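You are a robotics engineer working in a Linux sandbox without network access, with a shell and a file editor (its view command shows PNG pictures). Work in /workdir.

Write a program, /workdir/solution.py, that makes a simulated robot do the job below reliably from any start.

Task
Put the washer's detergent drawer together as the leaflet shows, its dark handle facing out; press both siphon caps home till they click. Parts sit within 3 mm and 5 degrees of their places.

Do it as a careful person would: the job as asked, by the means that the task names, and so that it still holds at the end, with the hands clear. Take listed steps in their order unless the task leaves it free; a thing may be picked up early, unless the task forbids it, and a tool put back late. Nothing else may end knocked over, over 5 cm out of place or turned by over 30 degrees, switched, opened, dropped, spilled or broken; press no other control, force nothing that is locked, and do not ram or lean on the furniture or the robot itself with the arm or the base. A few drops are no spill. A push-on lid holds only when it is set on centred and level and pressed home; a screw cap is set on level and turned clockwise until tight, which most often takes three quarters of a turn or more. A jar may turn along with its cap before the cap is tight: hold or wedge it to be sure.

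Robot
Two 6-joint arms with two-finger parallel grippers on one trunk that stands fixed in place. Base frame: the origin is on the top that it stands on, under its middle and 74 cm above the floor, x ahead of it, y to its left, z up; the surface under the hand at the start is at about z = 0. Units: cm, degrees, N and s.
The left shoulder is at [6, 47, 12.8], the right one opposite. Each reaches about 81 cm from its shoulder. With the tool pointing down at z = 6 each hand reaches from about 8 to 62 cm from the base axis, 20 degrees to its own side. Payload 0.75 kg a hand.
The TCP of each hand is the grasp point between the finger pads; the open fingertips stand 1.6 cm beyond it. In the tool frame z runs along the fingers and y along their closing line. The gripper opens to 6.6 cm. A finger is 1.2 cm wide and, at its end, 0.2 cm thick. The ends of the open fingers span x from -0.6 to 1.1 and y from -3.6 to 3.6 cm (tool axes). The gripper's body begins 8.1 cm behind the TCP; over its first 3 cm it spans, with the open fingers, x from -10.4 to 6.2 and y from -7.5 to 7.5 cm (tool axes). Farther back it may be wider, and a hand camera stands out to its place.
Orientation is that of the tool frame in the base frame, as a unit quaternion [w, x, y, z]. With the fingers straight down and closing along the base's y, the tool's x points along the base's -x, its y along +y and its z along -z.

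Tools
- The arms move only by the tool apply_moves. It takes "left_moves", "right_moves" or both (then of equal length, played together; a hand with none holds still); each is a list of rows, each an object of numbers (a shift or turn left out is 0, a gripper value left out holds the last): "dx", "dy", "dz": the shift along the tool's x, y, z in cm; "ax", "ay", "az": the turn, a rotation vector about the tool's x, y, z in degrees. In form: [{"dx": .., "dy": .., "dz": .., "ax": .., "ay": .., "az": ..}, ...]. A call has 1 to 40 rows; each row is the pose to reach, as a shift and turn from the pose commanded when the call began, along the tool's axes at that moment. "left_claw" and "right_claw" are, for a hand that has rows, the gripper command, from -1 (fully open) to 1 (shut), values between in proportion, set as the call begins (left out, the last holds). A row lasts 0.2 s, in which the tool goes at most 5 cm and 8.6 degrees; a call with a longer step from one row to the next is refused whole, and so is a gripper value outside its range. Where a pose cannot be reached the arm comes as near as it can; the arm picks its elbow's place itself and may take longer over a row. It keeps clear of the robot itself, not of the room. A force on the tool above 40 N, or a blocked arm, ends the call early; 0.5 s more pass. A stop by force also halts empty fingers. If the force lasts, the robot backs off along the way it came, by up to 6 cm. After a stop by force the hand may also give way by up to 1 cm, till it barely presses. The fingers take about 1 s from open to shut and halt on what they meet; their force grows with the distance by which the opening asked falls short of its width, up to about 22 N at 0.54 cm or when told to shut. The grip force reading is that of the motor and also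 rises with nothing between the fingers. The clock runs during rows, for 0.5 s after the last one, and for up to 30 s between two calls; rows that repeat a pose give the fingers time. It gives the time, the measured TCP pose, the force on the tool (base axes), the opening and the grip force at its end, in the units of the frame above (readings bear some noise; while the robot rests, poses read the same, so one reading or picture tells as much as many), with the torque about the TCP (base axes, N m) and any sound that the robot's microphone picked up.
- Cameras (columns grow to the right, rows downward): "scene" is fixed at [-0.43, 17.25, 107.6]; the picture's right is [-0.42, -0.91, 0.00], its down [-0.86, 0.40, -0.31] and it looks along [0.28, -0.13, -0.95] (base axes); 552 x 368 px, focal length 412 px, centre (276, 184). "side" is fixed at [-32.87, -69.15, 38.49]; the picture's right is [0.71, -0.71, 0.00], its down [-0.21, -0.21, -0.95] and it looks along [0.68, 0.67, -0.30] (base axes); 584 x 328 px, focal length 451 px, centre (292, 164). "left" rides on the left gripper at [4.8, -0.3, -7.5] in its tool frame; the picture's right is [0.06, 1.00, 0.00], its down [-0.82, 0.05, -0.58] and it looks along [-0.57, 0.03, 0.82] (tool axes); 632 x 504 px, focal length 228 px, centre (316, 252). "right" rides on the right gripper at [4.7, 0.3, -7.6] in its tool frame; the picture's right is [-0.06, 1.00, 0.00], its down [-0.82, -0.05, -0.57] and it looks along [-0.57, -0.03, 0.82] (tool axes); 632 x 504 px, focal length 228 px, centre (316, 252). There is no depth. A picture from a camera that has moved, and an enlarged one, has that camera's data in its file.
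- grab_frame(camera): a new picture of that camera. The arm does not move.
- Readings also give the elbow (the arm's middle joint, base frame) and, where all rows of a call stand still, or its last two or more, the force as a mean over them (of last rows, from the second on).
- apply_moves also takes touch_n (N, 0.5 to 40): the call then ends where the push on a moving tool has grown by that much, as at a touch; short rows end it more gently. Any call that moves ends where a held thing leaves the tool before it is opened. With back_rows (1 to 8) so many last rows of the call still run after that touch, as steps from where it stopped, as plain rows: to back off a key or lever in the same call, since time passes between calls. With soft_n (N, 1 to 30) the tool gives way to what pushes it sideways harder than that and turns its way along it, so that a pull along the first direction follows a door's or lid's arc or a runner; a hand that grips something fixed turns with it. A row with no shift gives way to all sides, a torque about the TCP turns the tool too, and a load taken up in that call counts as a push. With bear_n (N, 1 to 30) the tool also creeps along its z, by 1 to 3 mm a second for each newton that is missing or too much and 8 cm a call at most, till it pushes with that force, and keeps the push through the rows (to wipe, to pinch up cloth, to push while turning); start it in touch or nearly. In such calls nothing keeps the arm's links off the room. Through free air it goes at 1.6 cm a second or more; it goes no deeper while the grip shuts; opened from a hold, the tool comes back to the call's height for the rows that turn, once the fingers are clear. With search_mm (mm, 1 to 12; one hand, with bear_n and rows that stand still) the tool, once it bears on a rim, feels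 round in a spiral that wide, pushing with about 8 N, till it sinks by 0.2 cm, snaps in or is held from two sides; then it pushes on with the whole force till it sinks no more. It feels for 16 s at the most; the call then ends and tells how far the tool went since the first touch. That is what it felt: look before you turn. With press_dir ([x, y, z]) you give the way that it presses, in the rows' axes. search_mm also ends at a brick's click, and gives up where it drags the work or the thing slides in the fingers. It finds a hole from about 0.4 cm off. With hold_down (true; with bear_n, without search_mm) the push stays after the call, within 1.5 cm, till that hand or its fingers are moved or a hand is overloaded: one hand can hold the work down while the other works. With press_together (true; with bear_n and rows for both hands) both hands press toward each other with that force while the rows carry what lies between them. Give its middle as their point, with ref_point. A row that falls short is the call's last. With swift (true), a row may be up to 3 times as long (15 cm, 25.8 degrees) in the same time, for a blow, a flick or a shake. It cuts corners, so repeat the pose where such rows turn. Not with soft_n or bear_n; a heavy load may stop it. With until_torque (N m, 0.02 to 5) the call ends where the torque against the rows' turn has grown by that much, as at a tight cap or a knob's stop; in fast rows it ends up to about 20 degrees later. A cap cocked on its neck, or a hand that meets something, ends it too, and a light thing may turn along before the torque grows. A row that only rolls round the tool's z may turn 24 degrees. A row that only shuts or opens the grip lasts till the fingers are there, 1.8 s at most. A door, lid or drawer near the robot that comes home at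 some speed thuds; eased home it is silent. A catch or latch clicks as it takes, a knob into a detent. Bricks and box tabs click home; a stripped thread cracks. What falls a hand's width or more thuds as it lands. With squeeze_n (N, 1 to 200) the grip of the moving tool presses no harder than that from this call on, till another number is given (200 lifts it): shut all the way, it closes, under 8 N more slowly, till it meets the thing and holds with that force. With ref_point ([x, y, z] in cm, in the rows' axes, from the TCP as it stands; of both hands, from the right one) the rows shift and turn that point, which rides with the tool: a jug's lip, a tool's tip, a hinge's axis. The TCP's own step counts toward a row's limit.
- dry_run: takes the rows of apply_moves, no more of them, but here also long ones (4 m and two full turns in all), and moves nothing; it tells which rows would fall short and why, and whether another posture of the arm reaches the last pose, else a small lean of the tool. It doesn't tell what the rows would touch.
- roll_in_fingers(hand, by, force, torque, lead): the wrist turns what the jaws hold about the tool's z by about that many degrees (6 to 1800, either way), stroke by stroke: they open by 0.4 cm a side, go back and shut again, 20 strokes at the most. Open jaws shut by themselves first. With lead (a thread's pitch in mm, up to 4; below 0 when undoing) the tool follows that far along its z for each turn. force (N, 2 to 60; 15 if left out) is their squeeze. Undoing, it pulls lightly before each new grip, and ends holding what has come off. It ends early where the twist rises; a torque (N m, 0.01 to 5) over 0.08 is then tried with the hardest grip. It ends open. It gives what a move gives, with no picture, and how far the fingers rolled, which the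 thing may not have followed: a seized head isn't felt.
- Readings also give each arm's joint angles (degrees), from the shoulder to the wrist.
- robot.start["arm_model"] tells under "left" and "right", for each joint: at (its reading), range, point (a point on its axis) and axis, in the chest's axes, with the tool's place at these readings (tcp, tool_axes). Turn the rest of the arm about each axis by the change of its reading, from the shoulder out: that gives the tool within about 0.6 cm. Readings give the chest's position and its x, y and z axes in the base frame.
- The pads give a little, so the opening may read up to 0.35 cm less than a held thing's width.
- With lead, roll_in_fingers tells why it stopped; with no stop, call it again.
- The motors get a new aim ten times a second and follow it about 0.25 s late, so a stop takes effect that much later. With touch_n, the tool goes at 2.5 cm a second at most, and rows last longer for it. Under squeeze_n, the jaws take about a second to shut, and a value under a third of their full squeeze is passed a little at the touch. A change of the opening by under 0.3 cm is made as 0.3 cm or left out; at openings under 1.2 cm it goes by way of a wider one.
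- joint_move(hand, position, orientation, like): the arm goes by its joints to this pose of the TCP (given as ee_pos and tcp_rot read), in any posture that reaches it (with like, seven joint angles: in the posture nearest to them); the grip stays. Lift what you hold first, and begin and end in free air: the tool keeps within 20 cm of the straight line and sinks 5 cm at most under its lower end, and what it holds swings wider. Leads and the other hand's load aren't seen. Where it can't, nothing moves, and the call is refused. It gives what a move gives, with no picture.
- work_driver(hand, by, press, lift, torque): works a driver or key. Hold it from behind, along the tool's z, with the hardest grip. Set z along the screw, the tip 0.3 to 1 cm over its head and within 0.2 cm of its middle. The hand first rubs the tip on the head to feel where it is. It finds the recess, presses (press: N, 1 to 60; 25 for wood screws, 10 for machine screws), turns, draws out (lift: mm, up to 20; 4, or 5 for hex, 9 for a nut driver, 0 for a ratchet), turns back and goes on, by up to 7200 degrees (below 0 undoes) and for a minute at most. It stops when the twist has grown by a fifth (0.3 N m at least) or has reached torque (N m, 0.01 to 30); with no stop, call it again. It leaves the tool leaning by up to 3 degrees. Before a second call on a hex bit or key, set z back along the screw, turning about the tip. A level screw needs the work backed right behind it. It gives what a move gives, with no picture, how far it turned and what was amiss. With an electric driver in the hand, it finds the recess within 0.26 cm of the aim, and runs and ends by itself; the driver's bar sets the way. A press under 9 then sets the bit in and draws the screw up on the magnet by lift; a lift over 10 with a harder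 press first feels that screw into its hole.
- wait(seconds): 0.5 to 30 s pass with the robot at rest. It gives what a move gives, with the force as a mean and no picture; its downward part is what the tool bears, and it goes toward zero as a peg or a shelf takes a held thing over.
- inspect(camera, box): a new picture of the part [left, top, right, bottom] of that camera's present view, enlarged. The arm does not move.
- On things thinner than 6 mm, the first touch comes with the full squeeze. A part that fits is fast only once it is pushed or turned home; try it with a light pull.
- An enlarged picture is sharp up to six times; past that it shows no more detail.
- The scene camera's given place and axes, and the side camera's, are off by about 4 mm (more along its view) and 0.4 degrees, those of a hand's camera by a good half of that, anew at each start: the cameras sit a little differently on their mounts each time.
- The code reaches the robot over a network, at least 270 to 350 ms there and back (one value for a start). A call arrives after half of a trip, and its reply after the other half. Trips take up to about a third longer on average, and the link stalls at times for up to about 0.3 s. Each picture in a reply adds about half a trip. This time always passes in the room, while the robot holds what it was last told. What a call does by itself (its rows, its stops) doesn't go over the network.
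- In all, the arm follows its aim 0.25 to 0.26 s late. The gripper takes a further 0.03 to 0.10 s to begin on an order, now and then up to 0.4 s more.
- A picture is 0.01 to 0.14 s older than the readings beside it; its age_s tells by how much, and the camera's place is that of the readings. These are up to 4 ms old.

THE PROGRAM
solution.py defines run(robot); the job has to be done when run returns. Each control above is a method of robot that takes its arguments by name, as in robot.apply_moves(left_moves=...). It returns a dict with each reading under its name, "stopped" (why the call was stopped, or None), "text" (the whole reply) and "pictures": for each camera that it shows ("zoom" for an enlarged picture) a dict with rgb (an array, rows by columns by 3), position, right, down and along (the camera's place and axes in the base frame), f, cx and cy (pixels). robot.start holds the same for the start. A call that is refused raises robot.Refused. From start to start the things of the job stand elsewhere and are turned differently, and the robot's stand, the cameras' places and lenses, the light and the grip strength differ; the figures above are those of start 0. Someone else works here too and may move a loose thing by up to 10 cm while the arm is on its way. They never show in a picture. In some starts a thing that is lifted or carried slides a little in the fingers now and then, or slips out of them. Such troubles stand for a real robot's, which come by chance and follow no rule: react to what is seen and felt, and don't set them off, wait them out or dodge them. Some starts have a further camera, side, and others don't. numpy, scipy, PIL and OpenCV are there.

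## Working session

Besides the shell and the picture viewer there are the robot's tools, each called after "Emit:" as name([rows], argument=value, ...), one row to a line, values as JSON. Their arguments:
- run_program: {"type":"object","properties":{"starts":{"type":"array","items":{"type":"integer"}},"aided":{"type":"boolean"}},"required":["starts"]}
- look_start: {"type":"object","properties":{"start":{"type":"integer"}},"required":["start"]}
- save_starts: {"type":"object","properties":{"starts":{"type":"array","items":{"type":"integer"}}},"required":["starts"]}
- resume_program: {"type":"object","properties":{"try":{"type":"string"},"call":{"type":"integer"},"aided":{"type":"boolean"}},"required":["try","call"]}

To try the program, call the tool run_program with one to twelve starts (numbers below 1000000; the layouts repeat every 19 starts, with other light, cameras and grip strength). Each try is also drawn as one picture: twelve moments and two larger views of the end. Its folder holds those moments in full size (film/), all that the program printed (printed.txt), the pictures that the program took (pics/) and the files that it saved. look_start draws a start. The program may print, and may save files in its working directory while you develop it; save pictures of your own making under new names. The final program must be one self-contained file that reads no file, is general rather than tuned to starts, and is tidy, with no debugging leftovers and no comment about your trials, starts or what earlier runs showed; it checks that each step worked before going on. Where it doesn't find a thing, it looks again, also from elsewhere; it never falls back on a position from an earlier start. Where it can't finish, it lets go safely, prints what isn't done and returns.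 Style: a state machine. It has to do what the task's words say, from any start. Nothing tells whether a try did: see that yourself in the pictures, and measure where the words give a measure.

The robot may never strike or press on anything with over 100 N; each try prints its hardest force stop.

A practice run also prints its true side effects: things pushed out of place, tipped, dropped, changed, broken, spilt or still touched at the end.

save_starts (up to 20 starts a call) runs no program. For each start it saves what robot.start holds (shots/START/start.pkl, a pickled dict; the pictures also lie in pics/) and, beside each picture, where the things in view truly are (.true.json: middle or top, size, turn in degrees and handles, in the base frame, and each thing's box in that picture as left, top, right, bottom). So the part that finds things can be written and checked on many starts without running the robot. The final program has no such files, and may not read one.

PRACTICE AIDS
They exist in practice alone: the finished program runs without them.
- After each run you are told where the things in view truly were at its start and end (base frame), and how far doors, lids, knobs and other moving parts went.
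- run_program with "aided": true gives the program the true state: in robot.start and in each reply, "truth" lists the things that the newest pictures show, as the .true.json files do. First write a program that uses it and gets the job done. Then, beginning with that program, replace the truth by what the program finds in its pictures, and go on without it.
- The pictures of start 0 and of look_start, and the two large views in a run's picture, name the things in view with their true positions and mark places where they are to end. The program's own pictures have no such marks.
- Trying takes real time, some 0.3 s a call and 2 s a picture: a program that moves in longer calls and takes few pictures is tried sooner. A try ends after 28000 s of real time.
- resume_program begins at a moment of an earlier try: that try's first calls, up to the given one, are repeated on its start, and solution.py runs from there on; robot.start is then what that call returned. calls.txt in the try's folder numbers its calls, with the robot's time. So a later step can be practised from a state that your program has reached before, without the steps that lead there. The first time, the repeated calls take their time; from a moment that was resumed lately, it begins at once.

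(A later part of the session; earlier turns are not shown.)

```bash
cd /workdir; cat dev/p70_*.py
```

```text
# ----------------------------------------------------------------------------
# What the hands can do
# ----------------------------------------------------------------------------

PRESS_GRIPS = top_grips(shift(z=CAP_LENGTH + 0.5), 0.0, (0, 12, 24, 36))
RIM_POINTS = np.array([[x, y, RIM] for x in (-8.5, 0, 8.5) for y in (-10, -3.3, 3.3, 10) if x or abs(y) == 10])


def height(part, place):
    """How far the highest foot of a part is above a place."""
    return carry(inv(place) @ part.T, part.feet)[:, 2].max()


class Skills:
    """Single steps of the job. Each checks its result and raises Trouble if that is wrong."""

    def __init__(self, world):
        self.world, self.rng = world, np.random.default_rng(0)

    def home(self, hand):
        return pose((26, -47 * SIDE[hand.side], 27)) @ tool_down(0)

    def go(self, hand, goals, margin=MARGIN):
        """Take the arm through free air to the first of these joint readings that it can get to."""
        room = self.world.room(beside=hand)
        for least, goal in itertools.product((margin, margin / 2), goals):
            route = None if goal is None else plan_route(hand, room, goal, self.rng, least)
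            if route:
                return hand.travel(route)
        raise Trouble(f"the {hand.side} arm finds no free way")

    def go_to(self, hand, T):
        self.go(hand, [hand.calibration.readings_for(T)])

    def is_home(self, hand):
        return gap(hand.tool(), self.home(hand))[0] < 6

    def go_home(self, *hands):
        for hand in hands or self.world.hands:
            if not self.is_home(hand):
                self.go_to(hand, self.home(hand))

    def sight(self, hand, view):
        """Take over where a view's camera has turned out to be."""
        hand.drift = view.camera.T @ inv(hand.calibration.camera(hand.joints()))
        hand.track_load()

    def calibrate(self, hand):
        """Learn how the arm truly stands, from looks at the drawer in varied postures."""
        world, calibration, drawer = self.world, hand.calibration, self.world.drawer
        for _ in range(10):
            margin = 2.5 if len(calibration.sightings) > 1 else 5.0
            fault = lambda q, eye: -0.4 * np.linalg.slogdet(calibration.doubt(q))[1]
            self.go(hand, viewpoints(hand, world.room(beside=hand), drawer.middle(), self.rng, fault,
                                     (24, 34), (0, 45), margin), margin)
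            view = world.view(hand, globe(drawer.middle(), drawer.radius + margin))
            if hand.side not in world.gains:
                world.gains[hand.side] = white_balance(view.rgb)
                view = world.view(hand, globe(drawer.middle(), drawer.radius + margin))
            q, told = hand.joints(), view.camera.T
            errors = [np.zeros(6), *self.rng.multivariate_normal(np.zeros(6), calibration.doubt(q), 14)]
            quality, covariance = best_fit([(view, drawer)], [[(view.camera, told @ from_twist(e))] for e in errors],
                                           lambda: [Tie(view.camera, 2, 5)], world.known(), 2.4, 0.85)
            if quality > 0.7:
                calibration.learn(q, view.camera.T, covariance)
            if calibration.is_done():
                return
        raise Trouble(f"the {hand.side} camera does not see the drawer well")

    def search(self, thing):
        """Look for a thing all over the table with the hands' cameras."""
        world = self.world
        for hand in world.hands:
            for x, y in ((30, 5), (20, 30), (45, 25), (50, 0), (8, 12)):
                spot = np.array([x, -SIDE[hand.side] * y, 0.0])
                goals = viewpoints(hand, world.room(beside=hand), spot, self.rng, lambda q, eye: 0, (28, 42), (0, 40), 6.0)
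                if goals:
                    self.go(hand, goals, 6.0)
                    if world.seek(thing, world.view(hand), hand):
                        return True
            self.go_home(hand)
        return False

    def look(self, hands, thing, around=None):
        """Find a thing that rests on the table, and the hands relative to it. Returns their views."""
        world, was = self.world, thing.T
        views = [world.view(hand, globe(thing.middle(), thing.radius + 2.0) if around is None else around) for hand in hands]
        quality = refit(views, thing, world.known())
        if quality < (GOOD_FIT if gap(was, thing.T)[0] > 0.5 else UNTOLD - 0.05):
            thing.T = was
            raise Trouble(f"the {thing.name} is not where it was")
        world.put(thing, thing.T)
        for hand, view in zip(hands, views):
            self.sight(hand, view)
        return views

    def examine(self, part):
        """Find out which way round a part lies, by a look at either of its two telling sides."""
        world, options = self.world, []
        others = world.known(part)

        def fault(q, eye):
            costs = []
            for T in (part.T, part.T @ part.face.backward):
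                spots = carry(T, part.face.spots)
                angle = angle_between(eye - spots.mean(0), T[:3, :3] @ part.face.normal)
                costs.append(math.inf if angle > 64 else angle / 20 + 10 * (1 - in_sight(eye, spots, others).mean()))
            return min(costs)

        for hand in sorted(world.hands, key=lambda hand: SIDE[hand.side] * part.T[1, 3]):
            goals = viewpoints(hand, world.room(beside=hand), part.middle(), self.rng, fault, (19, 34), (25, 65))
            for _ in range(2 if goals else 0):
                self.go(hand, goals)
                verdict = facing(self.look([hand], part)[0], part, others)
                if verdict:
                    part.T, part.examined = part.T if verdict > 0 else part.T @ part.face.backward, True
                    return
                goals = goals[3:] or goals
            self.go_home(hand)
        raise Trouble(f"cannot see which way round the {part.name} lies")

    def take(self, move):
        """Grip a thing on the table."""
        hand, thing, grip = move.hand, move.thing, move.grip
        like = inv(thing.T) @ move.start
        self.go_home(self.world.other(hand))
        hand.open(grip.wide)
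        self.go_to(hand, stood_off(move.start @ grip.T))
        self.look([hand], thing)
        hand.step(stood_off(thing.T @ like @ grip.T, 2.5), rests=1, learn=True)
        self.look([hand], thing)
        self.close_on(move, thing.T @ like)

    def close_on(self, move, T):
        """Bring the open fingers around the thing of a move, which is at T, and shut them."""
        hand, grip, aim = move.hand, move.grip, T @ move.grip.T
        hand.settle(aim, 0.15, way=aim[:3, 2], tries=4)
        tool = hand.tool()
        hand.shut()
        if not hand.is_closed_on(grip):
            raise Trouble(f"the fingers have not closed on the {move.thing.name}")
        hand.load, hand.hold = move.thing, grip
        hand.regrip(inv(T) @ tool)

    def lift(self, hand):
        """Raise the held part straight up, out of whatever it stands in."""
        drawer, balls = self.world.drawer, moved_balls(hand.tool(), hand.load_balls())
        at_drawer = Room([(drawer.T, [drawer.shape.bounds])]).gap(balls, table=False) < 0.5
        rise = (8.0 if at_drawer else 4.2) - balls[:, 2].min()
        hand.load.lifted = True
        if rise > 0:
            hand.step(shift(z=rise) @ hand.tool(), pace=0.3, rests=1)

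    def let_go(self, hand):
        hand.open(hand.hold.loose)
        hand.step(stood_off(hand.tool(), 2.0), pace=0.3)
        hand.step(stood_off(hand.tool(), STAND_OFF - 2.0), rests=1)

    def touch_down(self, move):
        """Set the held part on the table, which also rights it between the fingers."""
        hand = move.hand
        grip = hand.hold.T if hand.is_askew() else hand.grip
        T = move.end @ grip
        sunk = -moved_balls(T, hand.load_balls())[:, 2].min()
        self.go_to(hand, shift(z=3.5 + sunk) @ T)
        hand.settle(shift(z=0.8 + sunk) @ T, 0.25, tries=3)
        hand.step(shift(z=-0.15) @ T, pace=0.08, rests=2)
        hand.regrip(grip)

    def put_away(self, hand):
        """Leave the held part on a free spot of the table."""
        world, part = self.world, hand.load
        move = plan_parking([hand], world.room(), part, pickings(world, part), {}, self.rng)
        if move is None:
            raise Trouble(f"there is no room for the {part.name}")
        self.touch_down(move)
        self.let_go(hand)

    def post_watcher(self, hand, seat):
        """Have the other hand watch, from the side, how the held part meets the drawer."""
        world, part, watcher = self.world, hand.load, self.world.other(hand)
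        places = [shift(z=height) @ seat for height in (part.let_go, part.hurdles[0] + 0.5)]
        poses = [place @ hand.grip for place in places]
        arms = [arm_balls(hand.links(hand.reach(T)), FULL_OPENING / 2) for T in poses + [stood_off(poses[0])]]
        room = world.room(beside=watcher)
        room = Room(room.groups, np.concatenate([room.balls, *arms]))
        clouds = [carry(place, part.shape.corners) for place in places] + [carry(world.drawer.T, RIM_POINTS)]
        others, across, lens = world.known(part), poses[0][:3, 1], world.lenses[watcher.side]
        middle = np.concatenate(clouds[:2]).mean(0)

        def fault(q, eye):
            links, cost = watcher.calibration.links(q), 0.0
            fingers = arm_balls(links, FULL_OPENING)[:FINGER_BALLS]
            for weight, points, arm in zip((3, 7, 3), clouds, (arms[0], arms[1], arms[1])):
                pixels = lens.project(carry(inv(links[3] @ watcher.calibration.mount()), points))
                seen = ((pixels > 15) & (pixels < lens.size - 15)).all(1) & ~behind_balls(eye, points, np.r_[arm, fingers])
                cost += weight * (1 - (seen & in_sight(eye, points + 0.2 * unit(eye - points), others)).mean())
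            way = eye - middle
            cost += 8 * ramp(abs(unit(way) @ across), 0.55, 0.1) - 2 * abs(unit(way) @ across)
            return cost + abs(angle_between(way, UP) - 50) / 25 + np.linalg.norm(way) / 14

        watcher.open(FULL_OPENING)
        self.go(watcher, viewpoints(watcher, room, middle, self.rng, fault, (19, 36), (25, 70)))

    def watch(self, hand, part):
        """Both hands' views of a part at the drawer, which also tell where the hands and the drawer are."""
        world = self.world
        around = np.r_[globe(part.middle(), part.radius + 1.5), globe(carry(world.drawer.T, part.seat[:3, 3]), 9.0)]
        return self.look([hand, world.other(hand)], world.drawer, around)

    def observe(self, hand):
        """Find how the held part stands to the drawer. While little of it shows, it is taken to be where it was."""
        world, part = self.world, hand.load
        hand.regrip(hand.grip)
        views = self.watch(hand, part)
        quality = refit_held(views, part, world.drawer, hand.tool(), hand.hold, world.known())
        if quality < GOOD_FIT:
            hand.track_load()
            if quality < BAD_FIT:
                raise Trouble(f"the {part.name} is not to be seen")
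            return
        ties = [Tie(view.camera, 0.1, 0.15) for view in views] + [held_tie(part, hand.hold, views[0].camera)]
        fit([(view, thing) for view in views for thing in (part, world.drawer)], ties, world.known(), 0.15)
        hand.grip = inv(part.T) @ views[0].camera.T @ inv(hand.calibration.mount())
        for some, view in zip((hand, world.other(hand)), views):
            self.sight(some, view)

    def lower(self, hand, place, level, end):
        """Lower the held part, which is aimed at a level above a place, to the height `end` or till it meets resistance."""
        free = hand.bearing()

        def blocked():
            return hand.bearing() > free + 7 or height(hand.load, place) > level + 0.9

        while height(hand.load, place) > end + 0.15:
            level -= float(np.clip(height(hand.load, place) - end, 0.2, 1.2))
            hand.step(shift(z=level) @ place @ hand.grip, pace=0.08, rests=2)
            if blocked():
                hand.send([], rests=6)
                if blocked():
                    break
        return level

    def line_up(self, hand, aim, hurdle):
        """Hold the part just over a hurdle, as exactly as the arm can; `aim` is its place in the drawer's frame."""
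        world, part = self.world, hand.load
        hand.approach(shift(z=hurdle + 1.2) @ world.drawer.T @ aim @ hand.grip)
        self.observe(hand)
        if hand.is_askew():
            raise Trouble(f"the {part.name} has turned in the fingers")
        T = shift(z=hurdle + 0.5) @ world.drawer.T @ aim @ hand.grip
        hand.settle(T, 0.05 + 0.005 * part.radius, carry(inv(hand.grip), part.feet))

    def insert(self, move):
        """Set the held part into the drawer. Wherever it catches, line it up anew, against the way that it strayed."""
        hand, part, drawer = move.hand, move.thing, self.world.drawer
        like = inv(drawer.T) @ move.end
        self.go_to(hand, shift(z=part.hurdles[0] + 3.0) @ move.end @ hand.grip)
        self.post_watcher(hand, move.end)
        self.observe(hand)
        hurdle, misses, against = part.hurdles[0], 0, np.zeros(3)
        while misses < 10:
            round_about = carry(turn("z", 137 * misses), (0.015 * max(misses - 2, 0), 0, 0))
            aim = pose(against + round_about) @ part.bias @ like
            self.line_up(hand, aim, hurdle)
            level = self.lower(hand, drawer.T @ aim, hurdle + 0.5, max(hurdle - 0.7, part.let_go - 0.2))
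            self.observe(hand)
            strayed = (inv(drawer.T) @ part.T - part.bias @ like)[:3, 3] * (1, 1, 0)
            ahead = [h for h in part.hurdles if h < hurdle - 0.5]
            end = ahead[0] + 1.6 if ahead else part.let_go - 0.2
            if end + 0.4 < height(part, drawer.T @ like) < hurdle - 0.25:
                hand.step(shift(z=level) @ drawer.T @ like @ hand.grip, pace=0.08, rests=2)
                self.lower(hand, drawer.T @ like, level, end)
                self.observe(hand)
            reached = height(part, drawer.T @ like)
            if reached < part.let_go + 0.4:
                return
            if ahead and reached < end + 0.5:
                hurdle = ahead[0]
            else:
                hurdle = max([reached] + [h for h in part.hurdles if h < reached + 1.8])
                misses, against = misses + 1, np.clip(0.7 * against - 0.5 * strayed, -0.2, 0.2)
        raise Trouble(f"the {part.name} does not go in")

    def release(self, move):
        """Let go of a part in the drawer; tells whether it sits in its place."""
        world, part = self.world, move.thing
        like = min((part.seat @ twin for twin in part.twins), key=lambda T: gap(world.drawer.T @ T, part.T)[1])
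        self.let_go(move.hand)
        part.T = world.drawer.T @ like
        views = self.watch(move.hand, part)
        part.T = seat = world.drawer.T @ like
        quality = refit_seated(views, part, world.known())
        if quality < BAD_FIT:
            raise Trouble(f"the {part.name} is not in the drawer")
        return quality < GOOD_FIT or height(part, seat) < 0.3

    def retake(self, move):
        """Grip a part again that has been let go of in the drawer."""
        move.hand.step(stood_off(move.thing.T @ move.grip.T, 2.5), rests=1)
        self.close_on(move, move.thing.T)

    def press(self, cap):
        """Press a cap down with the shut fingertips, ever harder till it clicks."""
        world, seat = self.world, self.world.drawer.T @ cap.seat
        options = holds(world.hands, world.room(), cap, seat, itertools.product(world.hands, PRESS_GRIPS), letting_go=True)
        if not options:
            raise Trouble(f"no hand reaches the top of the {cap.name}")
        (hand, grip), (_, like) = min(options.items(), key=lambda item: item[1][0])
        over_cap, clicks = inv(world.drawer.T) @ like @ grip.T, world.link.clicks
        self.go_home(world.other(hand))
        hand.shut()
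        self.go_to(hand, shift(z=3.0) @ world.drawer.T @ over_cap)
        self.look([hand], world.drawer)
        T = world.drawer.T @ over_cap
        hand.settle(T, 0.15, hand.TIPS[:1], tries=4)
        hand.step(shift(z=-0.8) @ T, pace=0.08, rests=2)
        for force in (8, 12, 16, 20, 25, 30):
            if world.link.clicks == clicks:
                hand.push(-force * UP)
        hand.step(shift(z=3.0) @ T, pace=0.3, rests=1)

    def shove(self, move):
        """Slide the held drawer over the table."""
        hand = move.hand
        for _ in range(2):
            hand.step(shift(z=0.1) @ move.end @ hand.grip, pace=0.15, rests=1)
        self.let_go(hand)
        self.world.put(move.thing, move.end)

    def get_clear(self, hand):
        """Draw a hand straight back from whatever it is near, with its part if it still has one."""
        if isinstance(hand.load, Part):
            hand.shut()
            if hand.is_closed_on(hand.hold):
                return self.lift(hand)
            hand.load.T = None
        hand.open(min(FULL_OPENING, hand.opening() + 1.0))
        if self.world.room(beside=hand).clearance(hand.links(), hand.opening()) < 2.5:
            hand.step(stood_off(hand.tool(), 4.0), pace=0.3, rests=1)
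```

```bash
cd /workdir; cat dev/p80_*.py dev/p50_*.py
```

```text
# ----------------------------------------------------------------------------
# The job, as a state machine: each state does its work and names the next
# ----------------------------------------------------------------------------

MOST_SETBACKS, MOST_MOVES, MOST_PRESSES = 7, 12, 3


class Job:
    """Setbacks, moves and presses are counted for the part in hand; `clicks` were heard before its turn."""

    def __init__(self, robot):
        self.world = World(robot)
        self.skills = Skills(self.world)
        self.to_do, self.move = list(self.world.parts), None
        self.setbacks = self.moves = self.presses = self.clicks = 0

    @property
    def part(self):
        return self.to_do[0]

    def run(self):
        state = self.clear_view
        while state:
            try:
                state = state()
            except Trouble as trouble:
                print(f"Setback: {trouble}.")
                self.setbacks += 1
                state = self.recover if self.setbacks <= MOST_SETBACKS and self.to_do else self.stand_down

    def clear_view(self):
        for hand in self.world.hands:
            hand.step(self.skills.home(hand), pace=0.8, rests=1)
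        return self.survey

    def survey(self):
        world = self.world
        self.skills.go_home()
        ready = all(hand.calibration.is_done() for hand in world.hands)
        needed = [world.drawer, world.leaflet] + ([self.part] if ready else [])
        for thing in world.survey(needed):
            if (ready or thing in needed) and not self.skills.search(thing) and thing in needed:
                raise Trouble(f"cannot find the {thing.name}")
        self.skills.go_home()
        return self.calibrate if not ready else self.press if self.part.seated else self.plan

    def calibrate(self):
        world = self.world
        hand, was = next(hand for hand in world.hands if not hand.calibration.is_done()), world.drawer.T
        self.skills.calibrate(hand)
        self.skills.go_home(hand)
        if not world.confirm(world.drawer, was, doubtful=False) or gap(was, world.drawer.T)[0] > 0.5:
            hand.calibration.sightings.clear()
            raise Trouble("the drawer has moved")
        world.drawer_at_first = world.drawer.T
        if hand.side == "left":
            world.find_side_wall(hand)
        return self.survey

    def plan(self):
        if self.part.face and not self.part.examined:
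            self.skills.examine(self.part)
        self.move, self.moves = plan_move(self.world, self.part, self.skills.rng), self.moves + 1
        if self.move is None or self.moves > MOST_MOVES:
            raise Trouble(f"no hand can bring the {self.part.name} to its place")
        return self.take

    def take(self):
        if self.move.hand.load is None:
            self.skills.take(self.move)
        return {"seat": self.insert, "park": self.park, "shove": self.shove}[self.move.purpose]

    def park(self):
        self.skills.lift(self.move.hand)
        self.skills.touch_down(self.move)
        if self.move.thing.stands:
            self.skills.let_go(self.move.hand)
            self.move.thing.T = self.move.end
        else:
            self.skills.lift(self.move.hand)
        return self.survey

    def shove(self):
        self.skills.shove(self.move)
        return self.survey

    def insert(self):
        self.skills.lift(self.move.hand)
        self.skills.insert(self.move)
        return self.release

    def release(self):
        if not self.skills.release(self.move):
            self.skills.retake(self.move)
            raise Trouble(f"the {self.part.name} did not sit in its place")
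        self.world.join(self.part)
        return self.press if self.part.wants_press else self.next_part

    def press(self):
        if self.world.link.clicks == self.clicks:
            self.skills.press(self.part)
            self.presses += 1
        self.part.wants_press = self.world.link.clicks == self.clicks
        return self.survey if self.part.wants_press and self.presses < MOST_PRESSES else self.next_part

    def next_part(self):
        self.to_do.pop(0)
        self.setbacks, self.moves, self.presses, self.clicks = 0, 0, 0, self.world.link.clicks
        return self.survey if self.to_do else self.stand_down

    def recover(self):
        for hand in self.world.hands:
            if not self.skills.is_home(hand):
                hand.mishaps.append(hand.joints())
                self.skills.get_clear(hand)
        return self.survey

    def stand_down(self):
        """Put down whatever is still held, take the hands away, and tell what is not done."""
        world, skills = self.world, self.skills
        for hand in world.hands:
            with contextlib.suppress(Trouble):
                skills.get_clear(hand)
                if hand.load is not None:
                    skills.put_away(hand)
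            with contextlib.suppress(Trouble):
                skills.go_home(hand)
        undone = [f"the {part.name} is not in" if not part.seated else f"the {part.name} has not clicked"
                  for part in world.parts if not part.seated or part.wants_press]
        print("Not done: " + "; ".join(undone) + "." if undone else "The drawer is put together.")


def run(robot):
    Job(robot).run()
# ----------------------------------------------------------------------------
# Planning: ways through free air, grips, and places to look from
# ----------------------------------------------------------------------------

MARGIN = 2.0
STAND_OFF = 6.0
PAST_FINGERS = unit((-0.2, 0, 1))
Move = collections.namedtuple("Move", "cost thing hand grip start end purpose")


def plan_route(hand, room, goal, rng, margin=MARGIN):
    """Joint readings that lead the arm to `goal` clear of the room, or None."""
    start, opening, load = hand.joints(), hand.opening(), hand.load_balls()

    def clearance(q):
        return room.clearance(hand.calibration.links(q), opening, load)

    ends = [(q, clearance(q)) for q in (start, goal)]
    if ends[1][1] < 0:
        return None

    def is_free(q):
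        need = min([margin] + [c + 0.15 * np.abs(q - end) @ LEVERS for end, c in ends])
        return clearance(q) >= need - 0.3

    def passable(route):
        points = [a + (b - a) * t for a, b in itertools.pairwise([start] + route)
                  for t in np.linspace(0, 1, 2 + int(np.abs(b - a) @ LEVERS / 2.5))]
        return all(is_free(points[i]) for i in rng.permutation(len(points)))

    def raised(q, rise):
        higher = hand.calibration.readings_for(shift(z=rise) @ hand.calibration.links(q)[3])
        return q if higher is None else higher

    if passable([goal]):
        return [goal]
    for count in range(600):
        if count % 2:
            vias = np.array([start, goal]) - (0, count / 15, 0, 0, 0, 0)
        else:
            level = max(hand.calibration.links(q)[3][2, 3] for q in (start, goal)) + rng.uniform(0, 3 + count / 20)
            vias = np.array([raised(q, level - hand.calibration.links(q)[3][2, 3]) for q in (start, goal)])
        vias += rng.uniform(0, count / 12) * rng.normal(size=(2, 6)) * (0.4, 0.3, 0.6, 0.5, 0.5, 1.0)
        route = [*np.clip(vias, JOINT_LOW + 3, JOINT_HIGH - 3), goal]
        if passable(route):
            return next(r for r in (route[1:], route[::2], route) if passable(r))
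    return None


def strain(hand, room, T, opening, least=0.1):
    """How awkward a tool pose is for a hand; infinite where it cannot be taken."""
    q = hand.calibration.readings_for(T)
    if q is None or headroom(q) < 1.5 or q[2] < JOINT_LOW[2] + 6:
        return math.inf
    links = hand.calibration.links(q)
    if room.clearance(links, opening) < least:
        return math.inf
    shy = sum(2.5 * math.exp(-(np.abs(q - mishap) @ LEVERS / 20) ** 2) for mishap in hand.mishaps)
    shy += 3 * ramp(intrusion(links, opening), -0.3, 3.0)
    return float(ramp(headroom(q), 8, 2) + ramp(q[2], 50, 26) + ramp(q[4], 35, 14) + shy)


def stood_off(T, distance=STAND_OFF):
    return T @ shift(z=-distance)


def viewpoints(hand, room, middle, rng, fault, distances=(19, 28), leans=(0, 60), margin=MARGIN):
    """Joint readings, best first, for the hand's camera to look at a point; `fault(q, eye)` rates them."""
    lens, found = hand.calibration.mount()[:3, 3], []
    for _ in range(1500):
        attitude = tool_down(rng.uniform(0, 360), rng.uniform(*leans)) @ turn("z", rng.uniform(0, 360))
        T = pose(middle) @ attitude @ pose(-rng.uniform(*distances) * PAST_FINGERS - lens)
        cost = strain(hand, room, T, FULL_OPENING, margin)
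        if cost < math.inf:
            q = hand.calibration.readings_for(T)
            found.append((cost + fault(q, carry(T, lens)) + abs(q[3]) / 150 + abs(q[5]) / 300, q))
    return [q for cost, q in sorted(found, key=lambda item: item[0])[:8] if cost < math.inf]


def behind_balls(eye, points, balls):
    """Which points these balls hide from an eye."""
    way, to_balls = points - eye, balls[:, :3] - eye
    length = np.linalg.norm(way, axis=1)
    along = to_balls @ (way / length[:, None]).T
    nearest = np.clip(along, 0, length)
    return ((to_balls ** 2).sum(1)[:, None] - 2 * along * nearest + nearest ** 2 < (balls[:, 3:] + 0.35) ** 2).any(0)


def grip_strain(hand, room, T, opening, rise):
    """The strain of coming to a tool pose, and of rising from it with a load."""
    if T[2, 2] > -0.45 or abs(T[2, 1]) > 0.3:
        return math.inf
    cost = (angle_between(T[:3, 2], -UP) / 40) ** 2 + 12 * abs(T[2, 1])
    for weight, place, least in ((1, T, 0.1), (0.3, stood_off(T), 0.6), (0.3, shift(z=rise) @ T, 0.1)):
        cost += weight * strain(hand, room, place, opening, least)
        if cost == math.inf:
            break
    return cost


def swivelled(thing, T, angle):
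    middle = carry(T, thing.shape.middle)
    return pose(middle) @ turn("z", angle) @ pose(-middle) @ T


def holds(hands, room, thing, T, among=None, swivels=(0,), rise=3.0, letting_go=False):
    """For each (hand, grip) that suits a thing at T: the cost, and the thing's like pose for that grip."""
    swivels = [angle for angle in swivels
               if angle == 0 or room.gap(part_balls(thing.shape, swivelled(thing, T, angle)), table=False) > 0.3]
    likes = [(abs(angle) / 10, swivelled(thing, T, angle) @ twin) for angle in swivels for twin in thing.twins]
    room, found = room.plus(thing.shape, T), {}
    for hand, grip in itertools.product(hands, thing.grips) if among is None else among:
        opening = grip.loose if letting_go else grip.wide
        costs = [extra + grip_strain(hand, room, like @ grip.T, opening, rise) for extra, like in likes]
        if min(costs) < math.inf:
            found[hand, grip] = min(costs), likes[int(np.argmin(costs))][1]
    return found


def seat_holds(hands, room, part, drawer_pose, among=None):
    """The holds with which a part can be set into the drawer."""
    seat = shift(z=part.let_go) @ drawer_pose @ part.seat
    found = holds(hands, room, part, seat, among, rise=part.hurdles[0] + 1.5 - part.let_go, letting_go=True)
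    return {key: (cost, shift(z=-part.let_go) @ T) for key, (cost, T) in found.items()}


def least_cost(found):
    return min((cost for cost, _ in found.values()), default=math.inf)


def cheapest(moves):
    return min((move for move in moves if move), key=lambda move: move.cost, default=None)


def best_move(thing, picks, places, purpose):
    return cheapest(Move(picks[key][0] + places[key][0], thing, *key, picks[key][1], places[key][1], purpose)
                    for key in picks if key in places)


def plan_parking(hands, room, part, picks, seats, rng, keep_off=None):
    """A move of a part to a free spot from which it can go on into its seat, if `seats` has any."""
    moves, rest = [], part.rest if part.stands else np.eye(4)
    for _ in range(2000):
        place = shift(rng.uniform(12, 52), rng.uniform(-38, 38)) @ turn("z", rng.uniform(0, 360)) @ rest
        balls = part_balls(part.shape, place)
        if room.gap(balls, table=False) < 3.0 or (keep_off is not None and ball_gap(balls, keep_off) < 12):
            continue
        onward = best_move(part, holds(hands, room, part, place, seats), seats, "seat")
        first = (onward or not seats) and best_move(part, picks, holds(hands, room, part, place, picks), "park")
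        if first:
            way = np.linalg.norm(place[:3, 3] - part.T[:3, 3])
            moves.append(first._replace(cost=first.cost + (onward.cost if onward else 0) + 1.5 + way / 40))
        if len(moves) == 15:
            break
    return cheapest(moves)


def pickings(world, part):
    """The holds with which a part can be taken, or the one with which it is held."""
    hand = world.hand_with(part)
    if hand:
        return {(hand, hand.hold): (0.0, part.T)}
    return holds(world.hands, world.room(part), part, part.T, swivels=part.swivels)


def seating_cost(world, room, drawer_pose, usable):
    """How awkward it is to set parts into the drawer, each with the holds that are usable for it."""
    cost = 0.0
    for part, among in usable.items():
        if cost < math.inf:
            cost += least_cost(seat_holds(world.hands, room.plus(world.drawer.shape, drawer_pose), part, drawer_pose, among))
    return cost


def plan_shove(world, parts, rng):
    """A slide of the drawer, short if it can be, after which these parts can be set in."""
    hands, drawer = [hand for hand in world.hands if hand.load is None], world.drawer
    room = world.room(drawer)
    picks = holds(hands, room, drawer, drawer.T, rise=0)
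    usable = {part: None if part.stands else pickings(world, part) or None for part in parts}
    floor = min(1.0, room.gap(part_balls(drawer.shape, drawer.T), table=False))
    moves = []
    for count in range(600):
        far = 1.0 if count < 300 else 2.5
        heading, distance, angle = rng.uniform(0, 360), 4.2 * far * math.sqrt(rng.random()), rng.uniform(-26, 26) * far
        step = distance * turn("z", heading)[:3, 0]
        way = [pose(t * step) @ swivelled(drawer, drawer.T, t * angle) for t in (0.33, 0.66, 1)]
        if any(room.gap(part_balls(drawer.shape, T), table=False) < floor for T in way):
            continue
        moved, turned = gap(world.drawer_at_first @ pose(drawer.shape.middle), way[-1] @ pose(drawer.shape.middle))
        cost = abs(angle) / 15 + 10 * ramp(max(moved / 5, turned / 30), 0.85, 1.2) + seating_cost(world, room, way[-1], usable)
        move = cost < math.inf and best_move(drawer, picks, holds(hands, room, drawer, way[-1], picks, rise=0), "shove")
        if move:
            moves.append(move._replace(cost=0.5 * move.cost + cost))
        if len(moves) == 15 or (moves and count == 299):
            break
    return cheapest(moves)


def plan_move(world, part, rng):
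    """The next move on the way to seating a part, or None if there is none."""
    hands, room, picks = world.hands, world.room(part), pickings(world, part)
    if not picks:
        return plan_clearing(world, part, rng)
    if any(hand.load is part and hand.is_askew() for hand in hands):
        return plan_parking(hands, room, part, picks, {}, rng)
    seats = seat_holds(hands, room, part, world.drawer.T)
    best = best_move(part, picks, seats, "seat")
    if seats and part.stands and not (best and best.cost < least_cost(seats) + 3.0):
        best = cheapest([best, plan_parking(hands, room, part, picks, seats, rng)])
    to_come = [other for other in world.parts if not other.seated]
    return best or plan_shove(world, to_come, rng) or plan_shove(world, [part], rng)


def plan_clearing(world, part, rng):
    """A move of another part that keeps the hands from getting at this one."""
    hands = world.hands
    for other in world.parts:
        if other is not part and other.stands and not other.seated and other.T is not None:
            if holds(hands, world.room(part, other), part, part.T, swivels=part.swivels):
                room, picks = world.room(other), pickings(world, other)
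                seats = seat_holds(hands, room, other, world.drawer.T)
                return plan_parking(hands, room, other, picks, seats, rng, part_balls(part.shape, part.T))
    return None
```

```bash
cd /workdir; cat dev/p45_*.py dev/p40_*.py
```

```text
# ----------------------------------------------------------------------------
# Moving an arm
# ----------------------------------------------------------------------------

class Trouble(Exception):
    """A step has not worked."""


class Link:
    """The robot and its latest readings. `stops` counts the calls after which it held the pose that it read."""

    def __init__(self, robot):
        self.robot, self.reply, self.clicks, self.stops = robot, robot.start, 0, 0

    def _call(self, control, arguments):
        try:
            reply = getattr(self.robot, control)(**arguments)
        except self.robot.Refused as refusal:
            raise Trouble(f"{control} was refused: {refusal}") from None
        self.clicks += any(sound in str(reply.get("heard")) for sound in ("snap", "click"))
        return reply

    def act(self, control, **arguments):
        self.reply = self._call(control, arguments)
        self.stops += bool(self.reply["stopped"])
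        return self.reply

    def picture(self, camera, box=None):
        if box is None:
            return self._call("grab_frame", dict(camera=camera))["pictures"][camera]
        return self._call("inspect", dict(camera=camera, box=box))["pictures"]["zoom"]


class Friction:
    """By how much the command has to lead each joint, learnt from moves in like postures.

    A `way` tells for each joint where it is heading, from -1 through 0 (at rest) to 1.
    """

    SLACK = np.array([0.15, 1.05, 0.35, 0.2, 0.22, 0.2])

    def __init__(self):
        self.samples = [np.zeros((0, 8))] * 6

    @staticmethod
    def _kinship(a, b):
        apart = cdist(a[:, :6] * LEVERS, b[:, :6] * LEVERS, "sqeuclidean")
        return (0.3 + 0.05 * np.outer(a[:, 6], b[:, 6])) * np.exp(-apart / 9000) + 0.02 * np.exp(-apart / 250)

    def lead(self, q, way):
        lead = way * self.SLACK
        for j, known in enumerate(self.samples):
            weights = np.linalg.solve(self._kinship(known, known) + 0.025 * np.eye(len(known)), known[:, 7])
            lead[j] += self._kinship(np.r_[q, way[j]][None], known)[0] @ weights
        return lead

    def learn(self, q, way, moved, ahead):
        """A joint that has moved trails its command by its lead; one that has stuck needs at least as much."""
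        stuck = (np.abs(moved) < 0.15) & (way * (ahead - self.lead(q, way)) > 0.1)
        for j in np.flatnonzero((np.abs(way) == 1) & ((way * moved > 0.15) | stuck)):
            self.samples[j] = np.r_[self.samples[j][-120:], [[*q, way[j], ahead[j] - way[j] * self.SLACK[j]]]]


class Hand:
    """An arm with soft joints, which is steered by its joint readings.

    `drift` is the calibration's remaining error near the present pose, as last seen by the hand's
    camera. `load` is what it holds, `hold` the grip that it took, and `grip` where the tool now is
    in the load's frame. `mishaps` are the postures in which something has gone wrong.
    """

    STIFFNESS = np.array([43.0, 265.0, 227.0, 10.0, 37.0, 10.0])
    TIPS = np.array([[0, 0, FINGERTIP], [3.0, 0, FINGERTIP], [-3.0, 0, FINGERTIP]])

    def __init__(self, link, side):
        self.link, self.side = link, side
        self.calibration = Calibration(side, inv(self.reading()) @ told_pose(link.reply["pictures"][side]))
        self.friction, self.drift, self.mishaps = Friction(), np.eye(4), []
        self.command, self.stops = self.joints(), -1
        self.load = self.hold = self.grip = None

    def reading(self):
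        w, x, y, z = self.link.reply[f"{self.side}_tcp_rot"]
        return pose(self.link.reply[f"{self.side}_ee_pos"], Rotation.from_quat([x, y, z, w]).as_matrix())

    def joints(self):
        q = joints_for(self.side, self.reading())
        return np.delete(self.link.reply[f"{self.side}_joint angles"], 2) if q is None else q

    def opening(self):
        return self.link.reply[f"{self.side}_opening"]

    def bearing(self):
        """The upward force on the tool, friction in the joints included."""
        return self.link.reply[f"{self.side}_ft_force"][2]

    def links(self, q=None):
        return [self.drift @ T for T in self.calibration.links(self.joints() if q is None else q)]

    def tool(self):
        return self.links()[3]

    def camera(self):
        return self.tool() @ self.calibration.mount()

    def balls(self):
        return arm_balls(self.links(), self.opening())

    def load_balls(self):
        return None if self.load is None else part_balls(self.load.shape, inv(self.grip))

    def track_load(self):
        if self.load is not None:
            self.load.T = self.tool() @ inv(self.grip)

    def regrip(self, grip):
        """Note where the tool is in the load's frame, as far as flat fingers let that differ from the hold."""
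        self.grip = self.hold.T @ from_twist(to_twist(inv(self.hold.T) @ grip) * (1, 0, 1, 0, 1, 0))
        self.track_load()

    def is_closed_on(self, grip):
        return max(0.12, grip.width - 0.5) < self.opening() < grip.width + 0.4

    def is_askew(self):
        return gap(self.grip, self.hold.T)[1] > 15

    def reach(self, T):
        """The readings that put the tool at T, or as near as the arm's length allows."""
        inward = unit((shoulder(self.side) - T[:3, 3]) * (1, 1, 0))
        for short in np.arange(0, 4, 0.1):
            q = self.calibration.readings_for(pose(short * inward) @ inv(self.drift) @ T)
            if q is not None and q[2] > JOINT_LOW[2] and headroom(q) > -10:
                return np.clip(q, JOINT_LOW - 3, COMMAND_HIGH)
        raise Trouble(f"the {self.side} arm cannot reach its aim")

    def set_command(self, q):
        """Tell the arm outright where to be, near where it is. Rows only tell it how to move on from there."""
        T = chain(self.side, q)[3]
        x, y, z, w = Rotation.from_matrix(T[:3, :3]).as_quat().tolist()
        with contextlib.suppress(Trouble):
            self.link.act("joint_move", hand=self.side, position=T[:3, 3].tolist(), orientation=[w, x, y, z],
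                          like=np.insert(q, 2, 0.0).tolist())
        self.command, self.stops = q, self.link.stops

    def send(self, aims, pace=1.0, rests=0, **options):
        """Lead the joints through these commands, at a fraction of the top speed."""
        if self.stops < self.link.stops:
            self.set_command(self.joints())
        path, last = [], self.command
        for aim in np.minimum(np.reshape(aims, (-1, 6)), COMMAND_HIGH):
            count = math.ceil(max(1e-6, np.abs(aim - last) @ LEVERS / (6.0 * pace)))
            while True:
                leg = [last + (aim - last) * k / count for k in range(count + 1)]
                steps = [gap(a, b) for a, b in itertools.pairwise(chain(self.side, q)[3] for q in leg)]
                if (np.max(steps, 0) <= np.array([4.5, 8.0]) * pace).all():
                    break
                count += 1
            path, last = path + leg[1:], aim
        path += [last] * rests
        # A call's rows must turn by less than half a turn in all.
        for first in range(0, len(path), 25):
            self._send_rows(path[first:first + 25], options)

    def _send_rows(self, path, options):
        back = inv(chain(self.side, self.command)[3])
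        twists = [to_twist(back @ chain(self.side, q)[3]) for q in path]
        rows = [dict(zip(("dx", "dy", "dz", "ax", "ay", "az"), map(float, np.r_[v[:3], np.degrees(v[3:])])))
                for v in twists]
        reply = self.link.act("apply_moves", **{f"{self.side}_moves": rows}, **options)
        self.command = path[-1]
        self.track_load()
        if reply["stopped"]:
            raise Trouble(f"the {self.side} arm was stopped: {reply['stopped']}")
        if any(key.startswith(f"{self.side} hand") for key in reply):
            self.set_command(self.joints())
            if gap(self.reading(), chain(self.side, path[-1])[3])[0] > 4:
                raise Trouble(f"the {self.side} arm has fallen short")

    def _follow(self, line, since, pace, rests, learn=False):
        """Lead the joints through these readings, to the last of which they come from `since`."""
        before, way = self.joints(), np.clip((line[-1] - since) / 0.15, -1, 1)
        lead = self.friction.lead(line[-1], way)
        self.send([q + lead for q in line], pace, rests)
        if learn:
            self.friction.learn(self.joints(), way, self.joints() - before, self.command - self.joints())

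    def travel(self, route):
        """Go through free air by these joint readings."""
        self.drift = np.eye(4)
        self._follow(route, ([self.joints()] + route)[-2], 0.85 if self.load is None else 0.6, 2, len(route) == 1)

    def step(self, T, pace=0.5, rests=0, learn=False):
        """One straight move to T, good to a few mm."""
        start = self.tool()
        twist = to_twist(inv(start) @ T)
        count = math.ceil(max(1e-6, np.linalg.norm(twist[:3]) / 1.5, np.linalg.norm(twist[3:]) / 0.1))
        line = [self.reach(start @ from_twist(twist * k / count)) for k in range(1, count + 1)]
        self._follow(line, self.joints(), pace, rests, learn)

    def approach(self, T, way=-UP):
        """Ease up to T along `way`. With every joint coming from a known side, that is good to about a mm."""
        before, q = self.reach(pose(-0.6 * way) @ T), self.reach(T)
        run = np.copysign(np.maximum(np.abs(q - before), 0.1 + 0.12 / LEVERS), q - before)
        self._follow([q - run], self.joints(), 0.4, 1, True)
        self._follow([q - t * run for t in (0.8, 0.55, 0.35, 0.18, 0.07, 0)], q - run, 0.4, 1, True)

    def miss(self, T, points=TIPS):
        """How far points of the tool's frame are from where T would put them: sideways, and upward."""
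        off = carry(self.tool(), points) - carry(T, points)
        return np.linalg.norm(off[:, :2], axis=1).max(), off[:, 2].mean()

    def settle(self, T, within, points=TIPS, way=-UP, tries=7):
        """Approach T till the points are `within` cm of their places sideways, and nearly so in height."""
        for count in range(tries):
            self.approach(T, way)
            aside, above = self.miss(T, points)
            if aside <= within * (1 + 0.15 * count) and abs(above) <= 0.25:
                return
        if aside > 0.5 or abs(above) > 0.5:
            raise Trouble(f"the {self.side} hand does not get to its aim")

    def push(self, force):
        """Press with the fingertips, by bending the soft joints as that force (N) would."""
        def tip(joints):
            return carry(self.links(joints)[3], self.TIPS[0]) / 100

        q = self.joints()
        torque = np.array([(tip(q + nudge) - tip(q)) @ force / math.radians(0.01) for nudge in 0.01 * np.eye(6)])
        bend = np.degrees(torque / self.STIFFNESS)
        self.send([q + self.friction.lead(q, np.clip(bend / 0.3, -1, 1)) + bend], pace=0.15, rests=1)

    def open(self, width):
        self.load = self.hold = self.grip = None
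        self.send([], rests=1, **{f"{self.side}_claw": max(-1.0, 1 - 2 * width / FULL_OPENING)})

    def shut(self):
        self.send([], rests=2, **{f"{self.side}_claw": 1.0})
# ----------------------------------------------------------------------------
# Keeping clear: the arms are balls (x, y, z, radius), the room is boxes
# ----------------------------------------------------------------------------

# A finger's sections: z, half of the spread along x, y beyond the opening, radius.
FINGER = np.array([[1.35, 0.38, 0.08, 0.24], [0.6, 0.55, 0.28, 0.34], [-0.3, 0.75, 0.5, 0.5], [-1.6, 1.05, 0.95, 0.75],
                   [-3.2, 1.4, 1.4, 1.05], [-5.2, 2.0, 1.65, 1.25], [-7.0, 1.3, 1.65, 1.5]])
FINGER_BALLS = 4 * len(FINGER)
PALM = np.array([[x, y, -9.2, 2.4] for x in (-1.0, 1.0) for y in (-6.2, -3.1, 0, 3.1, 6.2)]
                + [[4.7, 0, -8.3, 2.0], [-8.5, -0.8, -12.2, 3.5], [-8.5, 0.8, -12.2, 3.5], [-4.5, 0, -12.5, 2.6],
                   [0, 0, -13, 3.8]])
WRIST = np.array([[0, 0, -16.5, 4.0], [0, 0, -20, 4.6]])
LOWER_LINK = np.array([[0, 0, z, r] for z, r in ((0, 5.5), (5, 4.5), (10, 4.2), (15, 4.0), (20, 4.6), (25, 4.6))])
UPPER_LINK = np.array([[0, 0, z, 4.8] for z in (14, 20, 26, 30)])
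FURNITURE = np.array([slab(0, 0, 11, 11, 0, 4.5), block(-50, 2.5, -3, 3, 0, 120)]
                     + [slab(6, y, size, size, 0, top) for y in (-47, 47) for size, top in ((19, 2.5), (12, 8))])


def moved_balls(T, balls):
    return np.c_[carry(T, balls[:, :3]), balls[:, 3]]


@functools.lru_cache(maxsize=64)
def tool_balls(opening):
    fingers = [[sx * x, sy * (y + opening / 2), z, r] for sy in (-1, 1) for z, x, y, r in FINGER for sx in (-1, 1)]
    return np.r_[fingers, PALM, WRIST]


def arm_balls(links, opening):
    """The fingers, the rest of the hand, the wrist and the two links, in that order."""
    base, elbow, _, tool = links
    return np.r_[moved_balls(tool, tool_balls(round(opening, 1))), moved_balls(elbow, LOWER_LINK),
                 moved_balls(base, UPPER_LINK)]


def part_balls(shape, T):
    """Points all over a shape's bounding box."""
    ticks = [np.linspace(lo, hi, 2 + int((hi - lo) / 2.5)) for lo, hi in shape.bounds.T]
    return moved_balls(T, np.array([[*p, 0.0] for p in itertools.product(*ticks)]))


def ball_gap(some, others):
    return float((cdist(some[:, :3], others[:, :3]) - some[:, 3:] - others[:, 3]).min(initial=np.inf))


class Room:
    """What an arm has to keep clear of: (pose, boxes) groups, and the balls of the other arm."""

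    def __init__(self, groups, balls=np.zeros((0, 4))):
        self.groups, self.balls = list(groups), balls
        frames = np.array([inv(T @ pose(box.mean(0)))[:3] for T, boxes in self.groups for box in boxes])
        self.axes, self.origins = frames[:, :, :3].reshape(-1, 3).T, frames[:, :, 3].reshape(-1)
        self.halves = np.array([(box[1] - box[0]) / 2 for _, boxes in self.groups for box in boxes])

    def plus(self, shape, T):
        return Room(self.groups + [(T, shape.boxes)], self.balls)

    def gap(self, balls, table=True):
        """The least distance of these balls from anything."""
        out = np.abs(balls[:, :3] @ self.axes + self.origins).reshape(len(balls), -1, 3) - self.halves
        distance = np.sqrt((np.maximum(out, 0) ** 2).sum(2)) + np.minimum(out.max(2), 0)
        least = min((distance.min(1) - balls[:, 3]).min(), ball_gap(balls, self.balls) - 1.0)
        return min(least, (balls[:, 2] - balls[:, 3]).min()) if table else least

    def clearance(self, links, opening, load=None):
        """The least gap of an arm, with the balls of its load in the tool's frame, from the room and itself."""
        balls = arm_balls(links, opening)
        if load is not None:
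            balls = np.r_[moved_balls(links[3], load), balls]
        rest = len(WRIST) + len(LOWER_LINK) + len(UPPER_LINK)
        own = ball_gap(balls[:-rest - 1], balls[len(WRIST) - rest:-len(UPPER_LINK) - 1])
        own = min(own, ball_gap(balls[:-rest], balls[-len(UPPER_LINK):]))
        return min(self.gap(balls), own + 2.0, 0.55 * (3.0 - intrusion(links, opening)))


# Somewhere within these boxes about the feet of the arms, the robot lets a hand go no farther.
KEEP_OUT = Room([(shift(SHOULDER[0], y), [slab(0, 0, 24.5, 31, 0, 9), slab(0, 0, 13, 26, 0, 19)]) for y in (-47, 47)])


def intrusion(links, opening):
    return -KEEP_OUT.gap(moved_balls(links[3], tool_balls(round(opening, 1))), table=False)
```

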